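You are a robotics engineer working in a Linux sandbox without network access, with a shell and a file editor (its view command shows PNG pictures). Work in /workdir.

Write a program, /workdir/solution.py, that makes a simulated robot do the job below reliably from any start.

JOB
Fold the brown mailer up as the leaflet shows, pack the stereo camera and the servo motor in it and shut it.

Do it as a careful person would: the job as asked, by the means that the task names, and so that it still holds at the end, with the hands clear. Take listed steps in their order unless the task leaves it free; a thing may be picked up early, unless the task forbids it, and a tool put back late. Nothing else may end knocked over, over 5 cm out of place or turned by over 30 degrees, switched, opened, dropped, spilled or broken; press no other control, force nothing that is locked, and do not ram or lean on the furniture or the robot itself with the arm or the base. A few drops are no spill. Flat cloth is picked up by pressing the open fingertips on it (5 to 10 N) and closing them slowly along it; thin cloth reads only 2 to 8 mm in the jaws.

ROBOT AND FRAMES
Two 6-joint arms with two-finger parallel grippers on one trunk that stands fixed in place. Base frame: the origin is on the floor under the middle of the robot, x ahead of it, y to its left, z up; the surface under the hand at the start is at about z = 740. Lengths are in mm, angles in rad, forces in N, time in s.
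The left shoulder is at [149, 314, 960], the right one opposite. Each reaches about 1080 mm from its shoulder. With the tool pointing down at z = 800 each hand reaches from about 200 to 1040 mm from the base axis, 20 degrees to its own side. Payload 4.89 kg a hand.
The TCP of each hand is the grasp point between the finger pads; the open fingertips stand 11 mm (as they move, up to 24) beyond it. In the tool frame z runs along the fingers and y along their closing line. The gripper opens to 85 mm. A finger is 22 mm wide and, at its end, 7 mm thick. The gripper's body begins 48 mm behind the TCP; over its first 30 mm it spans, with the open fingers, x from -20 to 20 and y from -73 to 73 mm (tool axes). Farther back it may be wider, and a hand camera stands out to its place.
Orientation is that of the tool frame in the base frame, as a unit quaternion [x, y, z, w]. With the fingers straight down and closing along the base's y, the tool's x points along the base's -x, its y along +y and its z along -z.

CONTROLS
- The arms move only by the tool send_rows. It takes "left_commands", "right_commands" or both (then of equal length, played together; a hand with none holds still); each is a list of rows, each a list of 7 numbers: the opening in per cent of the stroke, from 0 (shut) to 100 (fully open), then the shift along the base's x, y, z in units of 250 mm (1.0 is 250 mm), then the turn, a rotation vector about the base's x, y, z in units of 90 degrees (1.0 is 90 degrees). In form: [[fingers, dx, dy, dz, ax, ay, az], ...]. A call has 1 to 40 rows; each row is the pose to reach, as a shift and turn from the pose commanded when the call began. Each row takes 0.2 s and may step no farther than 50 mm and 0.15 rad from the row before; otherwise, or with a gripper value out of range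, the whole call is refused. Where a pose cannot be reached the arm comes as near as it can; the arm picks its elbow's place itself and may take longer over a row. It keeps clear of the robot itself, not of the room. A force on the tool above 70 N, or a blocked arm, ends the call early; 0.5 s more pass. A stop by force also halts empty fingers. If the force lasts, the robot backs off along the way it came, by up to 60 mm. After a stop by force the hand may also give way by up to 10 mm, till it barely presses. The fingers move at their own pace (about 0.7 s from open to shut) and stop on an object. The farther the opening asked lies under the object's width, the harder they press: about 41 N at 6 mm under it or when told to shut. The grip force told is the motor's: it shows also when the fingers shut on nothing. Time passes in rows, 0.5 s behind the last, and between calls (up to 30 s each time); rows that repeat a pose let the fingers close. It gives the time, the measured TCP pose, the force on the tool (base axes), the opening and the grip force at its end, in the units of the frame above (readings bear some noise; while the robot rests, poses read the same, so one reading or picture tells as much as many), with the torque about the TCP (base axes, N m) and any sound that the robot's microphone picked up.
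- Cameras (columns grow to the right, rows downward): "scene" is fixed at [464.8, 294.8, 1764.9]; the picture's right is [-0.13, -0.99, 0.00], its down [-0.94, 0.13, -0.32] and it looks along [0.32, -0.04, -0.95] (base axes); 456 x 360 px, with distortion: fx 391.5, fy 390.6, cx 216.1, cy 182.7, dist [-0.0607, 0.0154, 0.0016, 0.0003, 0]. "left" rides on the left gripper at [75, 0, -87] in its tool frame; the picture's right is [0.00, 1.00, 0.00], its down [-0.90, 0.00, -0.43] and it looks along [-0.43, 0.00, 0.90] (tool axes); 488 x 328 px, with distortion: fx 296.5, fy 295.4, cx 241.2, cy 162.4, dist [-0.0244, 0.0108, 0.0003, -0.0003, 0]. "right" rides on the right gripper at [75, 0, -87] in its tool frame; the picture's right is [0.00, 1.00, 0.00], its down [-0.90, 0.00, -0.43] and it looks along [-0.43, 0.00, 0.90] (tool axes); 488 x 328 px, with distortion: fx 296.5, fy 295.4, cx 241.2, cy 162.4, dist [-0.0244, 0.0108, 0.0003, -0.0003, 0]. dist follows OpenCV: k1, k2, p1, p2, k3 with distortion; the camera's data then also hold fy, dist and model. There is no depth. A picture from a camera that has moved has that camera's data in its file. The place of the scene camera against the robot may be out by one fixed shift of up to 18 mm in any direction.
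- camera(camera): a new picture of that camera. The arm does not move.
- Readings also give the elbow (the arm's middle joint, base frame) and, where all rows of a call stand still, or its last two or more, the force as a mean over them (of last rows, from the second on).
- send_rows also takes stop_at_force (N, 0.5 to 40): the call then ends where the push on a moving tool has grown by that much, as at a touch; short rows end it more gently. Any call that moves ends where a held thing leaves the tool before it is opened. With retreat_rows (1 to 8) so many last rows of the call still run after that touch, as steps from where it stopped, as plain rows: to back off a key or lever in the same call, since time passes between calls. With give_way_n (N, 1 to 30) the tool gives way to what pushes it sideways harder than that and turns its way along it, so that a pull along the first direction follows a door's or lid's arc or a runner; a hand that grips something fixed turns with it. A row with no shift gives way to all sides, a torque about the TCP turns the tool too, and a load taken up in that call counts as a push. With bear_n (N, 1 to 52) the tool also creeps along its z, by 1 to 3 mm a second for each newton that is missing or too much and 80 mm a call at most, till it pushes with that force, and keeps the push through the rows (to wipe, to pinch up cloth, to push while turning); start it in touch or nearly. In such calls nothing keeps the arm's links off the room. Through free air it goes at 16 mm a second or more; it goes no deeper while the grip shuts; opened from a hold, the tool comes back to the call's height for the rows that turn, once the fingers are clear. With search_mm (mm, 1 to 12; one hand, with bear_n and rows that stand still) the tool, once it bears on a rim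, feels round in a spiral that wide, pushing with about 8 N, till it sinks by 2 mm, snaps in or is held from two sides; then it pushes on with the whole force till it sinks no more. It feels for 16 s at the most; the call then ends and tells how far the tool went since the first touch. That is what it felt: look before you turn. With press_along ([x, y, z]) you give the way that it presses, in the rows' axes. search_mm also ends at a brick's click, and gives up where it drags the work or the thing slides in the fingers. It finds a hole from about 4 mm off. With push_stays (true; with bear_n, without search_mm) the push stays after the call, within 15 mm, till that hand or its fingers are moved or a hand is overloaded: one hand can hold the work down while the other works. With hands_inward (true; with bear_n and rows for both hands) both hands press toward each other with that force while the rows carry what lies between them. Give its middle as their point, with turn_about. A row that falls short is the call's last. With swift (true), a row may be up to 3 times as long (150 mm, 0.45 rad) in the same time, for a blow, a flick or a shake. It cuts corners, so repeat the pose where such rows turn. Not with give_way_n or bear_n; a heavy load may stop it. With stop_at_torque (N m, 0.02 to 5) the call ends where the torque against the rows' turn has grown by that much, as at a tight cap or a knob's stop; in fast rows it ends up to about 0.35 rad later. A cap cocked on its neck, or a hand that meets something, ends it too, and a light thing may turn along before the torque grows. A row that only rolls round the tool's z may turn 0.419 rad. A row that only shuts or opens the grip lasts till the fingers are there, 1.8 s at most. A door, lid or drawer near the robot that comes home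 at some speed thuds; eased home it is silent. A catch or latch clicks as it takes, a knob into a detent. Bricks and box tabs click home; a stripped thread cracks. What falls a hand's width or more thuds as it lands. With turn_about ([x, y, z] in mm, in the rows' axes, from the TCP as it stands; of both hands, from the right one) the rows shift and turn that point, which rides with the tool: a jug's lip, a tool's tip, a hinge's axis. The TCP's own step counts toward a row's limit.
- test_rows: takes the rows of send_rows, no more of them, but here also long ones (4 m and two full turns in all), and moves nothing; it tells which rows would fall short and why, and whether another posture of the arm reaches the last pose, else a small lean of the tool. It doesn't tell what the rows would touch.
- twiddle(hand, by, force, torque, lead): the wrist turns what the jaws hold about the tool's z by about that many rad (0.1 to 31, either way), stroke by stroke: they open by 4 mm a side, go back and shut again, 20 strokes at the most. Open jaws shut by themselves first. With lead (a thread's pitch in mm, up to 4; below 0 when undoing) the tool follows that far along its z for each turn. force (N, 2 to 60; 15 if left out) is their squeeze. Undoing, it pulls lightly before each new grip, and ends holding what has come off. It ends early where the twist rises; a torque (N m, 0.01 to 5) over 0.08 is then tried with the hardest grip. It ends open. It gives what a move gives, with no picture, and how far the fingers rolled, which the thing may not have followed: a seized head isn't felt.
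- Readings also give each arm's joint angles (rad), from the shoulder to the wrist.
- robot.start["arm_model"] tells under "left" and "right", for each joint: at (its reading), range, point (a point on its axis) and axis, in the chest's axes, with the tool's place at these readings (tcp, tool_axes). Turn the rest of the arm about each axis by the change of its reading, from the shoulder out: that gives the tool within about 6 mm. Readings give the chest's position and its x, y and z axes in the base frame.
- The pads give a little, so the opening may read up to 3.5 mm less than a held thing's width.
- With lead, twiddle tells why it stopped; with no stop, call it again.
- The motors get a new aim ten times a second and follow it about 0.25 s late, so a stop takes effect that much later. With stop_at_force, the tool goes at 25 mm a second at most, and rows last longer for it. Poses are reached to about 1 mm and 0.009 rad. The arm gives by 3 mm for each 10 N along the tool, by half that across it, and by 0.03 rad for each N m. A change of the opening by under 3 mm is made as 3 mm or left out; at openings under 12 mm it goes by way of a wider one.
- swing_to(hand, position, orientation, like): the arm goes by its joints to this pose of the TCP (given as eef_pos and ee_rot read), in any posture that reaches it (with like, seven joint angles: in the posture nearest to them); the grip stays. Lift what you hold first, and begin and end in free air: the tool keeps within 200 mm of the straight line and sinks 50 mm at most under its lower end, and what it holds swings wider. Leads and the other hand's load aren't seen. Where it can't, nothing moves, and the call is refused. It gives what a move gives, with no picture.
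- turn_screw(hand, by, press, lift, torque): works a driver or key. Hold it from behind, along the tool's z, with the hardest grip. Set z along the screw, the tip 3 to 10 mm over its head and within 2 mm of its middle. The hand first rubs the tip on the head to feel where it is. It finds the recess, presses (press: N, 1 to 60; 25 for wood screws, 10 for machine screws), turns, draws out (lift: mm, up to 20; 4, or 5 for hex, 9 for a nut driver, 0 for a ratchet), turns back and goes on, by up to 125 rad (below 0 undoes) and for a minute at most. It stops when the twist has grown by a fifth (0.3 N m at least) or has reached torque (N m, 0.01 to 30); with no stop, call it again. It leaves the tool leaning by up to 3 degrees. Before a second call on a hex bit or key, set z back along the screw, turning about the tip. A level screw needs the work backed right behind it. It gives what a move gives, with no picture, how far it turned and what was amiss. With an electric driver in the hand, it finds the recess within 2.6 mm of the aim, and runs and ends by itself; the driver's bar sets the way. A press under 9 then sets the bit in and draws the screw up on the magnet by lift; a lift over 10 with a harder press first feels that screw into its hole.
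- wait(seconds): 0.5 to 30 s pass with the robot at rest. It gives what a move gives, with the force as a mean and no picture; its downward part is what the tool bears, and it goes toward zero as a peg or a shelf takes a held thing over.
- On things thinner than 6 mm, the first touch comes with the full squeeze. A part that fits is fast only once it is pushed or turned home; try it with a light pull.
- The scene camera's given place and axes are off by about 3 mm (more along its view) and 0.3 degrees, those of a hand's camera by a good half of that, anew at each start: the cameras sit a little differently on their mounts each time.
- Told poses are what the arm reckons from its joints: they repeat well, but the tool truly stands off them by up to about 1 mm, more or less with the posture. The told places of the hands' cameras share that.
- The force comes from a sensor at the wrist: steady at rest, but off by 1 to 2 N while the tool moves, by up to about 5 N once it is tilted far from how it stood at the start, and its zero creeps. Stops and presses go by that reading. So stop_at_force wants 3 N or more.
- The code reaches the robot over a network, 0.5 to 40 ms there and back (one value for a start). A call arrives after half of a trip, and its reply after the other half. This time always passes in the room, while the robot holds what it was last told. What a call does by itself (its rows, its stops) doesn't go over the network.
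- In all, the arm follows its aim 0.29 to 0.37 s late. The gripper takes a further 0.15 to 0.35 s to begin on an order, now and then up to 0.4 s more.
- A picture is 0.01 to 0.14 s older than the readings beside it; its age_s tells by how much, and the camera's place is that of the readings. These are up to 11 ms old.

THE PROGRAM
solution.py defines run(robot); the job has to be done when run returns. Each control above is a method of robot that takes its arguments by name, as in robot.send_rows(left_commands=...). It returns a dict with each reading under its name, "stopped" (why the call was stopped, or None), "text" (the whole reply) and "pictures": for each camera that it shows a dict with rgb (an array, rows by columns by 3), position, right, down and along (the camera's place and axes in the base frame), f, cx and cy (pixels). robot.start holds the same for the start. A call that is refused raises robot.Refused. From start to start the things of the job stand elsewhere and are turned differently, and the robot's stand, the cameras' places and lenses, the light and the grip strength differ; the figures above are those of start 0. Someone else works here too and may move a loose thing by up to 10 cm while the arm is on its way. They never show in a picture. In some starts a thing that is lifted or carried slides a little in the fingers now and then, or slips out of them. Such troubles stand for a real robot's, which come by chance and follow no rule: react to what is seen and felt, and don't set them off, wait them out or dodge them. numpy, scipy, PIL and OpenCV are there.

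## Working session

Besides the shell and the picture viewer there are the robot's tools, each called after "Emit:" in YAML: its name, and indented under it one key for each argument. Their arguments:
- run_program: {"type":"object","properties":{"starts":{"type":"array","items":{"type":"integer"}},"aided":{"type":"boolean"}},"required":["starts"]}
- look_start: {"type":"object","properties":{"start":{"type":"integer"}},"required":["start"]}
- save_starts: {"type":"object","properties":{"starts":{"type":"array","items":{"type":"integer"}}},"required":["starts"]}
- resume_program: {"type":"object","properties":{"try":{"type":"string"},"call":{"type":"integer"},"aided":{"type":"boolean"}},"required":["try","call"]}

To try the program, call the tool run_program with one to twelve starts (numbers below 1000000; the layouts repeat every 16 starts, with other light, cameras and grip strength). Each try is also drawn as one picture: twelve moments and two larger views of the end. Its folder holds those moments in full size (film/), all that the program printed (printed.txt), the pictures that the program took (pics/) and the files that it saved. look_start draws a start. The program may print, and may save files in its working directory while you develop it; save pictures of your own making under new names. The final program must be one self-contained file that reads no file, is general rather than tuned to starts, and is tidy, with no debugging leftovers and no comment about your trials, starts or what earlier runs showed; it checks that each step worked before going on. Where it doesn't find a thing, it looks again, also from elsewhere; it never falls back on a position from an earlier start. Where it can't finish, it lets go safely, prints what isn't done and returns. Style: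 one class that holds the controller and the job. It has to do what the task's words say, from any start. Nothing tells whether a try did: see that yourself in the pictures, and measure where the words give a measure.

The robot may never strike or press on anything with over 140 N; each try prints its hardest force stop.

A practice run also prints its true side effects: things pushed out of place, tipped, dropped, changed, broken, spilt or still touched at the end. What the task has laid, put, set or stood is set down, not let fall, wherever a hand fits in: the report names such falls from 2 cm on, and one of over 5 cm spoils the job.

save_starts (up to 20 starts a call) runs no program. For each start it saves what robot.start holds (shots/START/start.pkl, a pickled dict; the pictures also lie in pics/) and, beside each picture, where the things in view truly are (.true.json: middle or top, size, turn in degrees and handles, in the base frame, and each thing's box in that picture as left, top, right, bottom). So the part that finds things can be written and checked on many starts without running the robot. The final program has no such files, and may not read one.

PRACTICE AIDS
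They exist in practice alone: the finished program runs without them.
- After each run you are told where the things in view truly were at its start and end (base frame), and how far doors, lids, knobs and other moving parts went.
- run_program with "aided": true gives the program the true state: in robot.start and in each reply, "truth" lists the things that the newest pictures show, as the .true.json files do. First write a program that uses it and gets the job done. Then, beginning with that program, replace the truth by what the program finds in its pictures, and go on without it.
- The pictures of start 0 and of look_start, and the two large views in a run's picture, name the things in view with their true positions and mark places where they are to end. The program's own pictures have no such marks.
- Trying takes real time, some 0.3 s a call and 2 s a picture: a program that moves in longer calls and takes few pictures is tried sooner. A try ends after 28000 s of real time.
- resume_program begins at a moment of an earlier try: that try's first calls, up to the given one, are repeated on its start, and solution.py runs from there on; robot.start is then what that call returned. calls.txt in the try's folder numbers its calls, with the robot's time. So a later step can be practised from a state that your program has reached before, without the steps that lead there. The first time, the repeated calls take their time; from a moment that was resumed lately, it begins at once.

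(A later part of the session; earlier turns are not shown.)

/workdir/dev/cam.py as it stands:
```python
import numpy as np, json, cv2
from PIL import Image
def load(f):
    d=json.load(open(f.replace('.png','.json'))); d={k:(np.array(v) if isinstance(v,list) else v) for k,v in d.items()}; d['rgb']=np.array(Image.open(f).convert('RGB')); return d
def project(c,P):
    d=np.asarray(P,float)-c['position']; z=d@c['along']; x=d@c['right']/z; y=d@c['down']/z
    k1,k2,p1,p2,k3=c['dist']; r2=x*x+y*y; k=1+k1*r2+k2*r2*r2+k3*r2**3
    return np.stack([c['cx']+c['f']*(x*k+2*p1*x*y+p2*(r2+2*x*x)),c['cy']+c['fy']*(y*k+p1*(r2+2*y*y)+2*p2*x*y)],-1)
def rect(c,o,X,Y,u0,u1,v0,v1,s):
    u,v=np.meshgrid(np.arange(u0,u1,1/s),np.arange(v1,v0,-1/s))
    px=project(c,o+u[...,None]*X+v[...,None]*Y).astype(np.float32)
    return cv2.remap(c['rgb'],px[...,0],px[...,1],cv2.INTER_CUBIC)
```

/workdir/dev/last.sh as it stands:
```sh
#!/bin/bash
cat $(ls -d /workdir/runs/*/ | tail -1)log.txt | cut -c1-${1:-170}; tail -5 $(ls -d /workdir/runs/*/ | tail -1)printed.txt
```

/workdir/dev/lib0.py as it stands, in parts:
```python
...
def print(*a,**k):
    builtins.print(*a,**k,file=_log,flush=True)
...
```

Emit:
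run_program:
  starts: [4]
  aided: true

```text
start 4: the program ran to its end; ended at 40 s after 23 calls; force stops 0; side effects: none; picture: runs/013_start4/film.png
truly, at the start (base frame, mm): brown mailer middle [715.0, 139.0, 741.0], turned 159.0 degrees; stereo camera middle [1025.0, 136.0, 750.0], turned 119.0 degrees; brown mailer inside top [713.0, 135.0, 743.0], turned 159.0 degrees; servo motor middle [448.0, 20.0, 749.0], turned -177.0 degrees; brown mailer right front ear middle [643.0, 255.0, 741.0], turned to -0.0 degrees (shut 90.0, open 0.0); brown mailer front wall middle [745.0, 216.0, 741.0], turned to 0.0 degrees (shut 90.0, open 0.0); brown mailer tuck flap middle [626.0, -88.0, 741.0], turned to -0.0 degrees (shut 90.0, open 0.0); mailer leaflet middle [775.0, -251.0, 873.0], turned -179.0 degrees; brown mailer right outer wall middle [605.0, 182.0, 741.0], turned to -0.0 degrees (shut 90.0, open 0.0); brown mailer right wall top middle [574.0, 194.0, 741.0], turned to 0.0 degrees (shut 90.0, open 0.0); brown mailer right lid wing middle [562.0, 20.0, 741.0], turned to 0.0 degrees (shut 90.0, open 0.0); brown mailer lid middle [654.0, -15.0, 741.0], turned to -0.0 degrees (shut 90.0, open 0.0); brown mailer right inner wall middle [544.0, 206.0, 741.0], turned to 0.0 degrees (shut 90.0, open 0.0); brown mailer left front ear middle [846.0, 176.0, 741.0], turned to -0.0 degrees (shut 90.0, open 0.0); brown mailer left lid wing middle [746.0, -51.0, 741.0], turned to 0.0 degrees (shut 90.0, open 0.0); brown mailer right back ear middle [584.0, 102.0, 741.0], turned to 0.0 degrees (shut 90.0, open 0.0)
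truly, at the end (base frame, mm): brown mailer middle [555.0, 138.0, 741.0], turned -171.0 degrees; stereo camera middle [1025.0, 136.0, 750.0], turned 119.0 degrees; brown mailer inside top [555.0, 134.0, 743.0], turned -171.0 degrees; servo motor middle [386.0, 16.0, 749.0], turned -157.0 degrees; brown mailer right back ear middle [461.0, 40.0, 742.0], turned to 0.0 degrees (shut 90.0, open 0.0); brown mailer right outer wall middle [438.0, 119.0, 742.0], turned to 0.0 degrees (shut 90.0, open 0.0); brown mailer back wall middle [568.0, 55.0, 741.0], turned to 0.0 degrees (shut 90.0, open 0.0); brown mailer right lid wing middle [484.0, -42.0, 742.0], turned to 0.1 degrees (shut 90.0, open 0.0); brown mailer right wall top middle [406.0, 114.0, 742.0], turned to 0.1 degrees (shut 90.0, open 0.0); brown mailer right inner wall middle [374.0, 109.0, 742.0], turned to 0.0 degrees (shut 90.0, open 0.0); brown mailer lid middle [581.0, -25.0, 742.0], turned to 0.0 degrees (shut 90.0, open 0.0); brown mailer right front ear middle [435.0, 202.0, 742.0], turned to 0.0 degrees (shut 90.0, open 0.0); brown mailer front wall middle [542.0, 220.0, 742.0], turned to 0.1 degrees (shut 90.0, open 0.0); brown mailer tuck flap middle [594.0, -103.0, 742.0], turned to -0.0 degrees (shut 90.0, open 0.0); brown mailer left back ear middle [675.0, 74.0, 742.0], turned to 0.1 degrees (shut 90.0, open 0.0); stapler arm middle [309.0, -340.0, 781.0], turned to -0.0 degrees (shut 0.0, open 9.0)
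truly, parts that move: brown mailer right front ear turns from 90 (shut) to 0 (open) degrees: -0 at the start, -0 to -0 on the way, 0 at the end; brown mailer front wall turns from 90 (shut) to 0 (open) degrees: 0 at the start, 0 to 0.1 on the way, 0.1 at the end; brown mailer tuck flap turns from 90 (shut) to 0 (open) degrees: -0 at the start, -0 to -0 on the way, -0 at the end; brown mailer right outer wall turns from 90 (shut) to 0 (open) degrees: -0 at the start, -0 to -0 on the way, 0 at the end; brown mailer right wall top turns from 90 (shut) to 0 (open) degrees: 0 at the start, 0 to 0.1 on the way, 0.1 at the end; brown mailer right lid wing turns from 90 (shut) to 0 (open) degrees: 0 at the start, 0 to 0.1 on the way, 0.1 at the end; brown mailer lid turns from 90 (shut) to 0 (open) degrees: -0 at the start, -0 to -0 on the way, 0 at the end; brown mailer right inner wall turns from 90 (shut) to 0 (open) degrees: 0 at the start, 0 to 0 on the way, 0 at the end
```

```bash
cd /workdir; dev/last.sh 110; P=$(ls -d runs/*/ | tail -1); ls $P/pics/*.png
```

```text
(array([ 560. ,  -79.6, 1000.3]), array([[-0.,  1.,  0.],
       [ 1.,  0., -0.],
       [-0.,  0., -1.]]))
(array([ 560. ,  -79.6, 1000.1]), array([[-1., -0.,  0.],
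       [-0.,  1., -0.],
       [-0., -0., -1.]]))
servo gap 42.8
STOP stopped in row 5 (right hand): the held thing left the tool; the commanded 
STOP stopped in row 7 (left hand): the force on the tool changed by as much as w
z 2.6000000000000227
 left tip [-0.1 30.1  2.5] F [ 0.5 -0.5  5.5] gap 85.5 t 26.7
 left tip [-1.  29.2  2.6] F [-3.1 -2.   5.5] gap 85.5 t 29.8
    [635.0, 138.0, 741.0] 163.0 0 {'bw': -0.0, 'rbe': 0.1, 'row': 0.0, 'l': 0.0, 'rwt': 0.0, 'fw': 0.1, 'rlw':
 left tip [-0.9 29.9  2.5] F [-1.2 -0.6  7.9] gap 85.5 t 33.0
    [630.0, 140.0, 741.0] 165.0 0 {'bw': -0.0, 'rbe': 0.1, 'row': 0.0, 'rwt': 0.0, 'l': 0.0, 'rlw': 0.1, 'fw':
 left tip [-0.4 30.9  2.3] F [-1.3  2.4  7.8] gap 86.1 t 36.6
    [575.0, 155.0, 742.0] -179.0 0 {'rbe': 0.0, 'row': -0.0, 'bw': -0.0, 'rwt': 0.1, 'rlw': 0.1, 'riw': 0.0, '
 left tip [-0.4 30.4  2.4] F [-3.6  1.9  7. ] gap 85.5 t 38.5
    [555.0, 138.0, 742.0] -171.0 0 {'rbe': -0.0, 'row': 0.0, 'bw': 0.0, 'rlw': 0.1, 'rwt': 0.1, 'riw': 0.0, 'l
    [555.0, 138.0, 741.0] -171.0 0 {'rbe': 0.0, 'row': 0.0, 'bw': 0.0, 'rlw': 0.1, 'rwt': 0.1, 'riw': 0.0, 'l'
runs/013_start4//pics/000_left.png
runs/013_start4//pics/000_right.png
runs/013_start4//pics/000_scene.png
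runs/013_start4//pics/002_left.png
runs/013_start4//pics/005_left.png
runs/013_start4//pics/007_left.png
runs/013_start4//pics/019_scene.png
runs/013_start4//pics/021_scene.png
runs/013_start4//pics/023_scene.png
runs/013_start4//pics/025_scene.png
runs/013_start4//pics/027_scene.png
```

```bash
cd /workdir; cat > /tmp/r.py <<'EOF'
import sys; sys.path.insert(0,'dev')
from cam import *
def g(f,u0,u1,v0,v1,s):
    im=rect(load(f),np.array([560,-79.6,1000.2]),np.array([1.,0,0]),np.array([0,0,1.]),u0,u1,v0,v1,s)
    im=np.clip(255*(im/255.)**.55,0,255).astype(np.uint8)
    for u in range(-300,300,10):
        if u0<u<u1:
            x=int((u-u0)*s)
            for v in range(-300,300,10):
                if v0<v<v1: cv2.circle(im,(x,int((v1-v)*s)),1,(0,0,255) if u%50 or v%50 else (255,0,0),-1)
            if u%20==0: cv2.putText(im,str(u),(x-10,10),0,.35,(0,255,0))
    for v in range(-300,300,20):
        if v0<v<v1: cv2.putText(im,str(v),(0,int((v1-v)*s)+3),0,.35,(0,255,0))
    return im
P='runs/013_start4/pics/'
Image.fromarray(np.hstack([g(P+'002_left.png',-85,85,-35,200,3),g(P+'005_left.png',-85,85,-35,200,3),g(P+'007_left.png',-115,60,-35,200,3)])).save('pics/m1.png')
EOF
python3 /tmp/r.py; for g in osmesa egl; do MUJOCO_GL=$g python3 -c "
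import mujoco
m=mujoco.MjModel.from_xml_string('<mujoco><worldbody><geom size=\"1\"/></worldbody></mujoco>');r=mujoco.Renderer(m,64,64);print('ok')" 2>&1 | tail -1; done
```

```text
AttributeError: 'NoneType' object has no attribute 'glGetError'
AttributeError: 'NoneType' object has no attribute 'eglQueryString'
```

View /workdir/pics/m1.png

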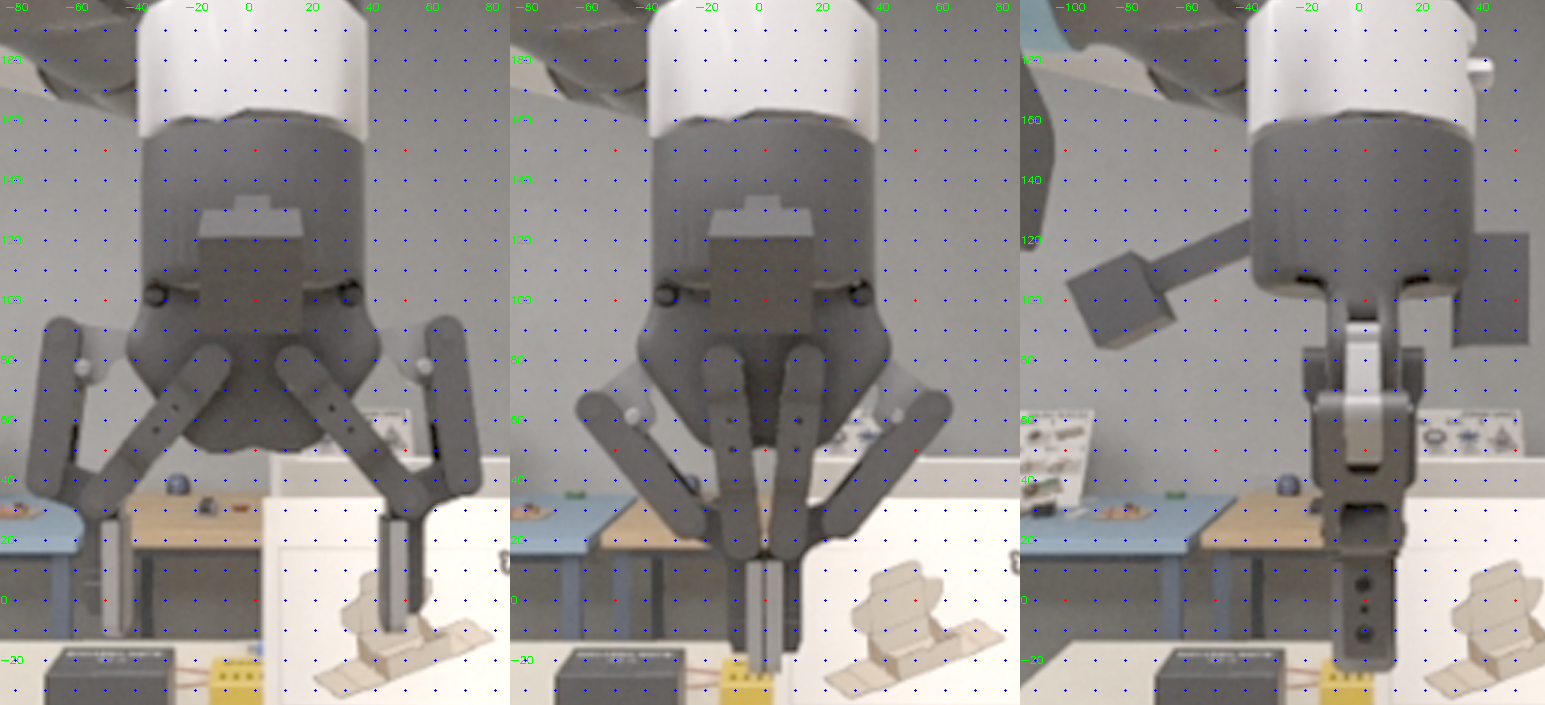

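```bash
cd /workdir
cat > dev/sim.py <<'EOF'
"""Rough mock-up of the mailer and the two hands, from measurements."""
import numpy as np, mujoco, pickle, cv2
from scipy.spatial.transform import Rotation as Rot
from PIL import Image
AM=pickle.load(open('/workdir/shots/0/start.pkl','rb'))['arm_model']
J=[0,1,3,4,5,6]
def fk(h,q):
    a=AM[h]; R=np.eye(3); t=np.zeros(3); pts=[]; ax=[]
    for k,j in enumerate(J):
        p=np.array(a['point'][j]); w=np.array(a['axis'][j]); w/=np.linalg.norm(w)
        pts.append(R@p+t); ax.append(R@w)
        S=Rot.from_rotvec(w*(q[k]-a['at'][j])).as_matrix(); t=R@(p-S@p)+t; R=R@S
    up=np.array([0,0,960.])
    return R@a['tcp']+t+up,R@Rot.from_matrix(np.array(a['tool_axes']).T).as_matrix(),np.array(pts)+up,np.array(ax)
def ik(h,p,R,q):
    q=np.array(q,float)
    for it in range(60):
        P,S,pts,ax=fk(h,q); e=np.r_[(p-P)/300,Rot.from_matrix(R@S.T).as_rotvec()]
        if np.abs(e).max()<1e-4: break
        Jm=np.vstack([np.cross(ax,P-pts).T/300,ax.T]); q+=np.clip(np.linalg.solve(Jm.T@Jm+1e-4*np.eye(6),Jm.T@e),-.3,.3)
    return q,np.abs(e).max()
def capsules(h,q):
    P,S,p,a=fk(h,q); el=p[2]+a[2]*((p[1]-p[2])@a[2]); w1=p[3]+a[3]*((p[2]-p[3])@a[3]); z=S[:,2]; n=(p[4]-w1)/np.linalg.norm(p[4]-w1); c=P-242*z; d=(c-p[4])/np.linalg.norm(c-p[4])
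    return [(p[1],el,58),(el,p[2],58),(p[2],w1,45),(w1-n*20,p[4],43),(p[4]-d*20,c,41),(c-z*20,P-z*170,41)]
def fmt(v): return ' '.join('%.6g'%x for x in np.ravel(v))
MESH=[]
def hull(pts,extra=''):
    MESH.append('<mesh name="m%d" vertex="%s"/>'%(len(MESH),fmt(np.array(pts)/1000))); return '<geom type="mesh" mesh="m%d" %s/>'%(len(MESH)-1,extra)
def box(lo,hi,extra=''):
    lo,hi=np.array(lo)/1000,np.array(hi)/1000; return '<geom type="box" pos="%s" size="%s" %s/>'%(fmt((lo+hi)/2),fmt(abs(hi-lo)/2),extra)
def plate(poly): return hull([(x,y,z) for x,y in poly for z in(-1.45,1.45)],'class="card"')
CREASE={}
def panel(name,piv,axis,L,polys,kids=''):
    CREASE[name]=L
    return '<body name="%s"><joint name="%s" pos="%s" axis="%s" stiffness="%g" damping="%g" armature="2e-5" range="-2 3.2"/>%s%s</body>'%(name,name,fmt(np.r_[piv,0]/1000),fmt(axis),.84*L/1000,.012*L/1000,''.join(plate(p) for p in polys),kids)
def rectp(a,b,c,d): return [(a,c),(b,c),(b,d),(a,d)]
EAR=[(0,2.5),(46,2.5),(49.5,5),(49.5,41),(23,55.5),(0,57)]
def mailer_xml():
    S=(('r',1),('l',-1))
    ears=lambda n,t:''.join(panel(c+n+'e',[85*s,0],[0,-s,0],55,[[(s*(85+a),t*(54+h)) for a,h in EAR]]) for c,s in S)
    x=panel('fw',[0,-54],[-1,0,0],170,[rectp(-85,85,-112.5,-54)],ears('f',-1))
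    wings=''.join(panel(c+'lw',[77*s,0],[0,-s,0],95,[[(s*a,v) for a,v in[(77,116),(83,116.5),(98,126),(114,141),(126.5,160),(126.5,194),(77,211)]]]) for c,s in S)
    tuck=panel('tf',[0,217.5],[1,0,0],146,[[(s*a,v) for s in(1,-1) for a,v in[(73,217.5),(73,251),(67,265),(53,270.5)]]])
    x+=panel('bw',[0,54],[1,0,0],170,[rectp(-85,85,54,113)],ears('b',1)+panel('l',[0,113],[1,0,0],154,[rectp(-77,77,113,217.5)],wings+tuck))
    for c,s in S:
        inner=panel(c+'iw',[154*s,0],[0,-s,0],102,[[(154*s,-51),(211*s,-48),(211*s,48),(154*s,51)]])
        x+=panel(c+'ow',[88*s,0],[0,-s,0],108,[rectp(88*s,147*s,-55,55)],panel(c+'wt',[147*s,0],[0,-s,0],104,[rectp(147*s,154*s,-52,52)],inner))
    return '<body name="base"><freejoint name="base"/>%s%s</body>'%(plate(rectp(-88,88,-54,54)),x)
def hand_xml(h):
    G='class="%s"'%h; f=''
    for n,s in(('a',1),('b',-1)):
        H=lambda pts,w,e='':hull([(x,s*y,z) for y,z in pts for x in(-w,w)],G+e)
        pad=box([-11,s*42.6,-26.5],[11,s*49,11],G+' rgba=".7 .7 .8 1" name="%spad%s"'%(h,n))
        fol=H([(49,5),(55,4),(74,-38),(70,-46),(46,-38),(46,-27)],9)
        jt=lambda k,y,z:'<joint name="%s%s%s" pos="0 %g %g" axis="%d 0 0" armature=".002" damping=".05"/>'%(h,n,k,s*y/1000,z/1000,s)
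        f+='<body gravcomp="1">'+jt(1,13.2,-77.5)+H([(6,-80),(15,-86),(56,-36),(45,-27)],19)+'<body gravcomp="1">'+jt(2,50.2,-33.5)+pad+fol+'</body></body>'
        f+='<body gravcomp="1">'+jt(3,30.6,-83.5)+H([(56,-92),(69,-94),(76,-38),(62,-34)],13)+H([(30,-90),(60,-92),(60,-75),(30,-77)],6)+'</body>'
    g=hull([(x,s*y,z) for y,z in[(22,-50),(42,-83),(36,-103)] for s in(1,-1) for x in(-14,14)],G)+'<geom %s type="cylinder" size=".038 .045" pos="0 0 -.147"/>'%G
    g+=box([-55,-16,-122],[-30,16,-85],G)+'<geom %s type="box" size=".015 .016 .015" pos=".083 0 -.101" euler="0 -.45 0" rgba=".8 .3 .3 1"/><geom %s type="capsule" size=".006" fromto=".035 0 -.123 .075 0 -.106"/>'%(G,G)
    return '<body name="%s" gravcomp="1"><freejoint name="%s"/><inertial pos="0 0 0" mass="2" diaginertia=".02 .02 .02"/><site name="%s"/>%s%s</body><body name="%sT" mocap="true"><site name="%sT"/></body>'%(h,h,h,g,f,h,h)+''.join('<body mocap="true" name="%sC%d"><geom name="%sC%d" type="capsule" size=".04 .1" contype="0" conaffinity="0" rgba=".5 .6 .75 1" group="1"/></body>'%(h,k,h,k) for k in range(6))
NAMES={'fw':'front wall','bw':'back wall','l':'lid','tf':'tuck flap'}
for c,w in(('l','left'),('r','right')):
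    for k,v in(('fe','front ear'),('be','back ear'),('lw','lid wing'),('ow','outer wall'),('wt','wall top'),('iw','inner wall')): NAMES[c+k]=w+' '+v
class Sim:
    class Refused(Exception): pass
    def __init__(s,c=(440,55),yaw=-90,sets={},mu=.7,mut=.6,keep=.48,leaflet=True):
        MESH.clear(); eq=act=''
        for h in('left','right'):
            for k in range(6): act+='<position name="%s%d" site="%s" refsite="%sT" gear="%s" kp="%g" kv="%g"/>'%(h,k,h,h,fmt(np.eye(6)[k]),[6600,6600,3300,33,33,33][k],[200,200,150,1.3,1.3,1.3][k])
            act+='<position name="%sg" joint="%sa1" kp="60" kv="2" forcerange="-4.5 4.5"/>'%(h,h)
            for j,sg in(('a2',-1),('a3',1),('b1',1),('b2',-1),('b3',1)): eq+='<joint joint1="%s%s" joint2="%sa1" polycoef="0 %d 0 0 0" solref=".002 1" solimp=".99 .999 .001"/>'%(h,j,h,sg)
        bodies=mailer_xml()+hand_xml('left')+hand_xml('right')
        if leaflet: bodies+=hull([(x,y,z) for x in(530,980) for y,z in[(-150,740),(-345,1005),(-345,740)]],'name="leaflet" contype="0" conaffinity="0" rgba="1 1 1 1"')
        xml='''<mujoco><compiler angle="radian"/><option timestep=".001" integrator="implicitfast" cone="elliptic" impratio="10"/>
<default><geom solref=".003 1" solimp=".95 .99 .001"/><default class="card"><geom density="170" friction=".45" rgba=".8 .6 .38 1" contype="1" conaffinity="15"/></default>
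<default class="left"><geom contype="2" conaffinity="1" density="500" friction="%g" rgba=".3 .35 .3 1"/></default><default class="right"><geom contype="4" conaffinity="1" density="500" friction="%g" rgba=".3 .3 .4 1"/></default></default>
<asset>%s</asset><worldbody><geom name="table" type="plane" size="2 2 .1" pos="0 0 .74" contype="8" conaffinity="7" friction="%g" rgba=".85 .85 .8 1"/>%s</worldbody><equality>%s</equality><actuator>%s</actuator></mujoco>'''%(mu,mu,''.join(MESH),mut,bodies,eq,act)
        s.m=m=mujoco.MjModel.from_xml_string(xml); s.d=d=mujoco.MjData(m); s.keep=keep
        d.joint('base').qpos[:]=np.r_[c[0]/1000,c[1]/1000,.7415,np.cos(np.radians(yaw/2)),0,0,np.sin(np.radians(yaw/2))]
        s.adr=np.array([m.joint(n).qposadr[0] for n in CREASE]); s.names=list(CREASE)
        for n,a in sets.items(): d.joint(n).qpos[0]=m.qpos_spring[m.joint(n).qposadr[0]]=np.radians(a)
        s.cmd={}; s.q={}; s.g={}; s.gap={}; s.frames=[]; s.warn={}; s.tag=''; s.latched=set()
        for h,y in(('left',300),('right',-200)):
            s.cmd[h]=(np.array([450,y,1080.]),np.diag([-1.,1,-1])); s.q[h]=np.array(AM[h]['at'])[J]; s.g[h]=s.gap[h]=85.
            d.joint(h).qpos[:]=np.r_[s.cmd[h][0]/1000,0,0,1,0]; s.aim(h,*s.cmd[h]); s.arm(h)
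        s.geoms={h:[g for g in range(m.ngeom) if m.geom_contype[g]==(2 if h=='left' else 4)] for h in s.cmd}
        s.caps={h:[m.geom('%sC%d'%(h,k)).id for k in range(6)] for h in s.cmd}; s.cards=[g for g in range(m.ngeom) if m.geom_contype[g]==1]
        s.step(.1); s.start=s.reply(None); s.start['arm_model']=AM
    def aim(s,h,p,R):
        i=s.m.body(h+'T').mocapid[0]; s.d.mocap_pos[i]=p/1000; s.d.mocap_quat[i]=Rot.from_matrix(R).as_quat(scalar_first=True)
    def note(s,k,v):
        k=(s.tag,k); s.warn[k]=min(s.warn.get(k,1e9),round(float(v),2))
    def arm(s,h):
        q,e=ik(h,*s.cmd[h],s.q[h]); s.q[h]=q; rg=np.array(AM[h]['range'])[J]; mg=np.minimum(q-rg[:,0],rg[:,1]-q)
        if e>1e-3: s.note(h+' unreachable',-e)
        if mg.min()<.15: s.note(h+' joint %d'%(mg.argmin()+1),mg.min())
        if abs(np.sin(q[4]))<.35: s.note(h+' singular',abs(np.sin(q[4])))
        for k,(a,b,r) in enumerate(capsules(h,q)):
            i=s.m.body('%sC%d'%(h,k)).mocapid[0]; s.d.mocap_pos[i]=(a+b)/2000; g=s.m.geom('%sC%d'%(h,k)); g.size[:2]=r/1000,np.linalg.norm(b-a)/2000; s.m.geom_rbound[g.id]=g.size[:2].sum()
            s.d.mocap_quat[i]=Rot.align_vectors([b-a],[[0,0,1]])[0].as_quat(scalar_first=True)
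    def clear(s):
        D=lambda A,B:1000*min(mujoco.mj_geomDistance(s.m,s.d,a,b,.05,None) if np.linalg.norm(s.d.geom_xpos[a]-s.d.geom_xpos[b])<s.m.geom_rbound[a]+s.m.geom_rbound[b]+.03 or not s.m.geom_rbound[b] else .05 for a in A for b in B)
        L,R=[s.geoms[h]+s.caps[h] for h in('left','right')]
        for k,v,lim in(('hands',D(L,R),20),('arm-table',D(s.caps['left']+s.caps['right'],[0]),30),('arm-card',D(s.caps['left']+s.caps['right'],s.cards),10)):
            if v<lim: s.note(k,v)
        try:
            v=D(L+R,[s.m.geom('leaflet').id])
            if v<25: s.note('leaflet',v)
        except KeyError: pass
    def step(s,T):
        m,d=s.m,s.d
        for k in range(int(round(T/.02))):
            for h in s.cmd:
                s.gap[h]+=np.clip(s.g[h]-s.gap[h],-2.4,2.4); g=s.gap[h] if s.gap[h]>.1 else -3
                d.actuator(h+'g').ctrl=.6992-np.arcsin((g/2-5.55)/57.5)
            th=d.qpos[s.adr]; st=m.qpos_spring[s.adr]; up=s.keep*th-.1
            m.qpos_spring[s.adr]=np.where((up>st)&(th>0),st+(up-st)*.06,np.where(th<st-.45,st+(th+.45-st)*.03,st))
            mujoco.mj_step(m,d,20)
            for c in'lr':
                a=np.degrees([d.joint(c+k).qpos[0] for k in('ow','wt','iw')])
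                if c not in s.latched and abs(a-90).max()<15 and abs(a.sum()-270)<5:
                    s.latched.add(c); s.sound='a click'
                    for k in('ow','wt','iw'): j=m.joint(c+k); j.stiffness=3.; j.damping=.01; m.qpos_spring[j.qposadr[0]]=np.pi/2
    def force(s,h):
        R=s.d.site(h+'T').xmat.reshape(3,3); return -R@np.array([s.d.actuator(h+str(k)).force[0] for k in range(3)])
    def angles(s): return {n:int(round(np.degrees(s.d.qpos[a]))) for n,a in zip(s.names,s.adr)}
    def reply(s,stop):
        r={'stopped':stop,'text':getattr(s,'sound',''),'time_s':round(s.d.time,1),'pictures':{}}; s.sound=''
        for h in s.cmd:
            r[h+'_eef_pos']=list(s.d.site(h).xpos*1000); r[h+'_ee_rot']=list(Rot.from_matrix(s.d.site(h).xmat.reshape(3,3)).as_quat()); r[h+'_force']=list(s.force(h))
            r[h+'_finger_gap']=round(max(0,2*(57.5*np.sin(.6992-s.d.joint(h+'a1').qpos[0])+5.55)),1); r[h+'_joint angles']=list(np.insert(s.q[h],2,0))
        b=s.d.body('base'); R=b.xmat.reshape(3,3)
        r['truth']=[{'name':'brown mailer','centre':list(np.round(b.xpos*1000,1)),'yaw':round(np.degrees(np.arctan2(R[1,0],R[0,0])),1),'tilt':round(np.degrees(np.arccos(min(1,R[2,2]))))}]+[{'name':'brown mailer '+NAMES[n],'now':a} for n,a in s.angles().items()]
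        return r
    def send_rows(s,left_commands=None,right_commands=None,stop_at_force=None,**kw):
        C={h:c for h,c in(('left',left_commands),('right',right_commands)) if c}; base=dict(s.cmd); f0={h:s.force(h) for h in C}
        for i in range(len(next(iter(C.values())))):
            old=dict(s.cmd); new={}; n=10
            for h,c in C.items():
                r=np.array(c[i]); s.g[h]=r[0]*.85; new[h]=(base[h][0]+r[1:4]*250,Rot.from_rotvec(r[4:]*np.pi/2).as_matrix()@base[h][1])
                dist=np.linalg.norm(new[h][0]-old[h][0]); assert dist<=50.01 and Rot.from_matrix(new[h][1]@old[h][1].T).magnitude()<=.1501
                if stop_at_force: n=max(n,int(dist/.5))
            rv={h:Rot.from_matrix(new[h][1]@old[h][1].T).as_rotvec() for h in C}
            for k in range(1,n+1):
                for h in C: s.cmd[h]=(old[h][0]+(new[h][0]-old[h][0])*k/n,Rot.from_rotvec(rv[h]*k/n).as_matrix()@old[h][1]); s.aim(h,*s.cmd[h])
                s.step(.02)
                for h in C:
                    if np.linalg.norm(s.force(h))>70 or (stop_at_force and np.linalg.norm(s.force(h)-f0[h])>stop_at_force):
                        s.cmd[h]=(s.d.site(h).xpos*1000,s.cmd[h][1]); s.aim(h,*s.cmd[h]); s.step(.5); return s.reply('stopped in row %d (%s hand): the force on the tool changed by as much as was asked'%(i+1,h))
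            for h in C: s.arm(h)
            s.clear()
            for h in s.cmd:
                f=np.linalg.norm(s.force(h))
                if f>25: s.note(h+' force',-f)
        s.step(.5); return s.reply(None)
    def wait(s,seconds): s.step(min(seconds,2)); return s.reply(None)
    def camera(s,camera): r=s.reply(None); r['pictures']={camera:{}}; return r
    def shot(s,tag='',eye=(250,-300,220),at=(0,0,45),f=1.25,W=380,H=300,arms=0):
        b=s.d.body('base'); R=b.xmat.reshape(3,3); R=Rot.from_euler('z',np.arctan2(R[1,0],R[0,0])).as_matrix(); o=np.r_[b.xpos[:2],.74]
        e=o+R@eye/1000; al=o+R@at/1000-e; al/=np.linalg.norm(al); rt=np.cross(al,[0,0,1]); rt/=np.linalg.norm(rt); dn=np.cross(al,rt)
        x,y=np.meshgrid(np.arange(W)-W/2,np.arange(H)-H/2); v=al*f*W+x[...,None]*rt+y[...,None]*dn; v=(v/np.linalg.norm(v,axis=2,keepdims=True)).reshape(-1,3)
        gid=np.zeros(W*H,np.int32); dist=np.zeros(W*H); nrm=np.zeros(W*H*3)
        mujoco.mj_multiRay(s.m,s.d,e,v.ravel(),np.array([1,arms,0,0,0,0],np.uint8),True,-1,gid,dist,nrm,W*H,5.)
        l=-al*.5+np.array([0,0,.8])+rt*.35; im=s.m.geom_rgba[gid,:3]*(.45+.55*np.abs(nrm.reshape(-1,3)@(l/np.linalg.norm(l))))[:,None]; im[gid<0]=1
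        im=im.reshape(H,W,3); g=gid.reshape(H,W); im[1:][g[1:]!=g[:-1]]*=.4; im[:,1:][g[:,1:]!=g[:,:-1]]*=.4
        im=(np.clip(im,0,1)*255).astype(np.uint8); cv2.putText(im,str(tag),(3,14),0,.5,(200,0,0)); s.frames.append(im)
    def film(s,f='/workdir/pics/sim.png',cols=4):
        F=s.frames+[s.frames[0]*0]*(-len(s.frames)%cols); Image.fromarray(np.vstack([np.hstack(F[i:i+cols]) for i in range(0,len(F),cols)])).save(f)
EOF
cat > /tmp/t.py <<'EOF'
import sys,time; sys.path.insert(0,'/workdir/dev')
from sim import *
s=Sim(sets=dict(fw=55,bw=55,lfe=80,rfe=80,lbe=80,rbe=80,row=40,rwt=40,riw=40))
t=time.time(); s.send_rows(left_commands=[[100-10*k,0,-.1*k,-.1*k,0,0,0] for k in range(1,10)]); print(time.time()-t,s.angles(),s.reply(None)['left_finger_gap'],s.warn)
s.shot('a'); s.shot('b',eye=(500,-900,700),at=(0,0,200),arms=1); s.film(cols=2); print(time.time()-t)
EOF
python3 /tmp/t.py
```

```text
0.1648566722869873 {'rfe': 80, 'lfe': 80, 'fw': 55, 'rlw': 0, 'llw': 0, 'tf': 0, 'rbe': 80, 'lbe': 80, 'l': -3, 'bw': 49, 'riw': 40, 'rwt': 40, 'row': 39, 'liw': 0, 'lwt': 0, 'low': 0} 8.5 {}
0.30290889739990234
```

View /workdir/pics/sim.png

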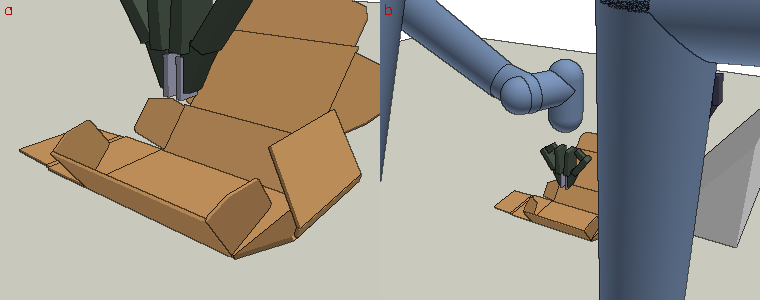

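```bash
cd /workdir && ls && cat dev/lib0.py && cat dev/e2.py
```

```text
dev
pics
runs
shots
solution.py
start0
import numpy as np, time, json
from scipy.spatial.transform import Rotation as Rot
from PIL import Image
np.set_printoptions(precision=1,suppress=True,linewidth=200)
def unit(v):
    v=np.array(v,float); return v/np.linalg.norm(v)
def frame(z,y):
    z=unit(z); y=np.array(y,float); y=unit(y-z*(y@z)); return np.column_stack([np.cross(y,z),y,z])
class Bot:
    def __init__(s,robot):
        s.r=robot; s.last=robot.start; s.cmd={}; s.grip={}; s.truth={}
        for h in('left','right'):
            s.sync(h); s.grip[h]=min(85.,s.last[h+'_finger_gap'])
        s.note(robot.start)
    def note(s,rep):
        s.last={**s.last,**rep}
        t=rep.get('truth')
        if t:
            if isinstance(t,dict): t=t.get('things',t)
            for x in t: s.truth[x['name']]=x
    def pose(s,h):
        return np.array(s.last[h+'_eef_pos'],float),Rot.from_quat(s.last[h+'_ee_rot']).as_matrix()
    def sync(s,h): s.cmd[h]=s.pose(h)
    def F(s,h): return np.array(s.last[h+'_force'])
    def dense(s,h,way,step,turn):
        p,R=s.cmd[h]; g=s.grip[h]; out=[]
        for w in way:
            q=p if w[0] is None else np.array(w[0],float); S=R if w[1] is None else w[1]
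            if len(w)>2 and w[2] is not None: g=w[2]
            rv=Rot.from_matrix(S@R.T).as_rotvec()
            n=max(1,int(np.ceil(np.linalg.norm(q-p)/step-1e-6)),int(np.ceil(np.linalg.norm(rv)/turn-1e-6)))
            for k in range(1,n+1): out.append((p+(q-p)*k/n,Rot.from_rotvec(rv*k/n).as_matrix()@R,g))
            p,R=q,S
        return out
    def go(s,left=None,right=None,step=40,turn=0.13,**kw):
        seq={h:s.dense(h,w,step,turn) for h,w in(('left',left),('right',right)) if w}
        n=max(len(v) for v in seq.values())
        for v in seq.values(): v+= [v[-1]]*(n-len(v))
        for i in range(0,n,40):
            args={}
            for h,v in seq.items():
                p0,R0=s.cmd[h]
                args[h+'_commands']=[[float(np.clip(g/0.85,0,100))]+list(map(float,(p-p0)/250))+list(map(float,Rot.from_matrix(R@R0.T).as_rotvec()/(np.pi/2))) for p,R,g in v[i:i+40]]
            rep=s.r.send_rows(**args,**kw); s.note(rep)
            for h,v in seq.items():
                p,R,g=v[i:i+40][-1]; s.cmd[h]=(p,R); s.grip[h]=g
            if 'out of reach' in rep['text']: print('SHORT',extra(rep))
            if rep['stopped'] or 'bear_n' in kw or 'give_way_n' in kw:
                for h in seq: s.sync(h)
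            if rep['stopped']:
                print('STOP',rep['stopped'][:75]); return rep
        return rep
    def cam(s,c):
        rep=s.r.camera(camera=c); s.note(rep)
        return rep['pictures'][c] if 'pictures' in rep else rep[c]
    def swing(s,h,p,R,like=None):
        kw={} if like is None else {'like':list(map(float,like))}
        rep=s.r.swing_to(hand=h,position=list(map(float,p)),orientation=list(map(float,Rot.from_matrix(R).as_quat())),**kw)
        s.note(rep); s.sync(h); return rep
    def view(s,h,eye,at,down):
        al=unit(np.array(at,float)-eye); dn=np.array(down,float); dn=unit(dn-al*(dn@al)); rt=np.cross(dn,al)
        C=np.column_stack([rt,dn,al]); T=np.column_stack([[0,1,0],[-.903,0,-.43],[-.43,0,.903]])
        R=Rot.from_matrix(C@T.T).as_matrix()
        return np.array(eye,float)-R@[75,0,-87],R
Z=np.array([0,0,1.])
def ext(g):
    return 11+57.15*(np.sqrt(1-(g/114.3-.103)**2)-.767)
def sd(a): return np.sin(np.radians(a))
def cd(a): return np.cos(np.radians(a))
class M:
    def __init__(s,c,yaw,z=740.):
        s.o=np.array([c[0],c[1],z]); s.R=Rot.from_euler('z',yaw,degrees=True).as_matrix()
    def p(s,*v): return s.o+s.R@np.array(v,float).ravel()
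    def d(s,*v): return s.R@np.array(v,float).ravel()
    def inv(s,p): return s.R.T@(p-s.o)
    def tip(s,p,z,y,g=0,off=(0,0,0)):
        R=s.R@frame(z,y); return (s.p(p)-R@(np.array([0,0,ext(g)])+off),R,g)
def mailer(b):
    t=b.truth['brown mailer']; return M(t['centre'],t['yaw'])
def angles(b,cam='scene'):
    b.cam(cam); T={t['name']:t for t in b.last['truth']}
    m=T.get('brown mailer',{})
    print('   ',m.get('centre'),m.get('yaw'),m.get('tilt'),{''.join(w[0] for w in n[13:].split()):t['now'] for n,t in T.items() if 'now' in t and n.startswith('brown')})
def show(b,m,h,tag=''):
    p,R=b.pose(h); g=b.last[h+'_finger_gap']
    print(tag,h,'tip',m.inv(p+R[:,2]*ext(g)),'F',m.R.T@b.F(h),'gap',g,'t',b.last['time_s'])
import builtins
_log=open('log.txt','w')
def print(*a,**k):
    builtins.print(*a,**k,file=_log,flush=True)
def test(b,**way):
    args={}
    for h,w in way.items():
        p0,R0=b.cmd[h]
        args[h+'_commands']=[[float(np.clip(g/0.85,0,100))]+list(map(float,(p-p0)/250))+list(map(float,Rot.from_matrix(R@R0.T).as_rotvec()/(np.pi/2))) for p,R,g in w]
    return b.r.test_rows(**args)
def extra(rep):
    return [l for l in rep['text'].split('\n') if not l.startswith(('left_','right_','chest','time_s','left joints','right joints'))]
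def run(robot):
    b=Bot(robot); m=mailer(b); D=[0,0,-1]
    P=np.array([560,-80,1000.])
    eye=np.array([560,220,1070.]); p,R=b.view('left',eye,[560,-80,1070],[0,0,1])
    b.go(left=[(p+[0,0,0],R,85)],right=[(P,frame(D,[1,0,0]),85)]); b.cam('left'); print(b.pose('right'))
    b.go(right=[(P,frame(D,[1,0,0]),0)]*6); b.cam('left')
    b.go(right=[(P,frame(D,[0,1,0]),0)]); b.cam('left'); print(b.pose('right'))
    # park the servo
    s=b.truth['servo motor']; a=s['yaw']; c=np.array(s['centre'],float); Rs=frame(D,[-sd(a),cd(a),0])
    if Rs[0,0]>0: Rs=Rs@np.diag([-1,-1,1])
    b.go(left=[([700,300,1000],frame(D,[0,1,0]))],right=[(c+Z*100,Rs,70),(c+Z*14,Rs,70)])
    b.go(right=[(None,None,0)]*6); print('servo gap',b.last['right_finger_gap'])
    q=np.array([250,-120,c[2]+14.5]); b.go(right=[(c+Z*60,None),(q+Z*50,None),(q,None)],step=25); b.go(right=[(None,None,70)]*5+[(q+Z*200,None)])
    # drag: left hand, open fingers on the base
    def press(m,z): return m.tip([0,30,z],D,[0,-1,0],85)
    b.go(left=[press(m,60),press(m,10)]); b.go(left=[press(m,-5)],step=2,stop_at_force=4)
    z=m.inv(b.pose('left')[0])[2]-11; print('z',z)
    b.go(left=[press(m,z-3)]*2); show(b,m,'left')
    way=[M([600,130],159),M([560,130],200),M([470,100],250),M([450,50],270)]
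    for w in way:
        b.go(left=[press(w,z-3)],step=10,turn=.06); show(b,w,'left'); angles(b)
    b.go(left=[press(w,200)]); angles(b)
```

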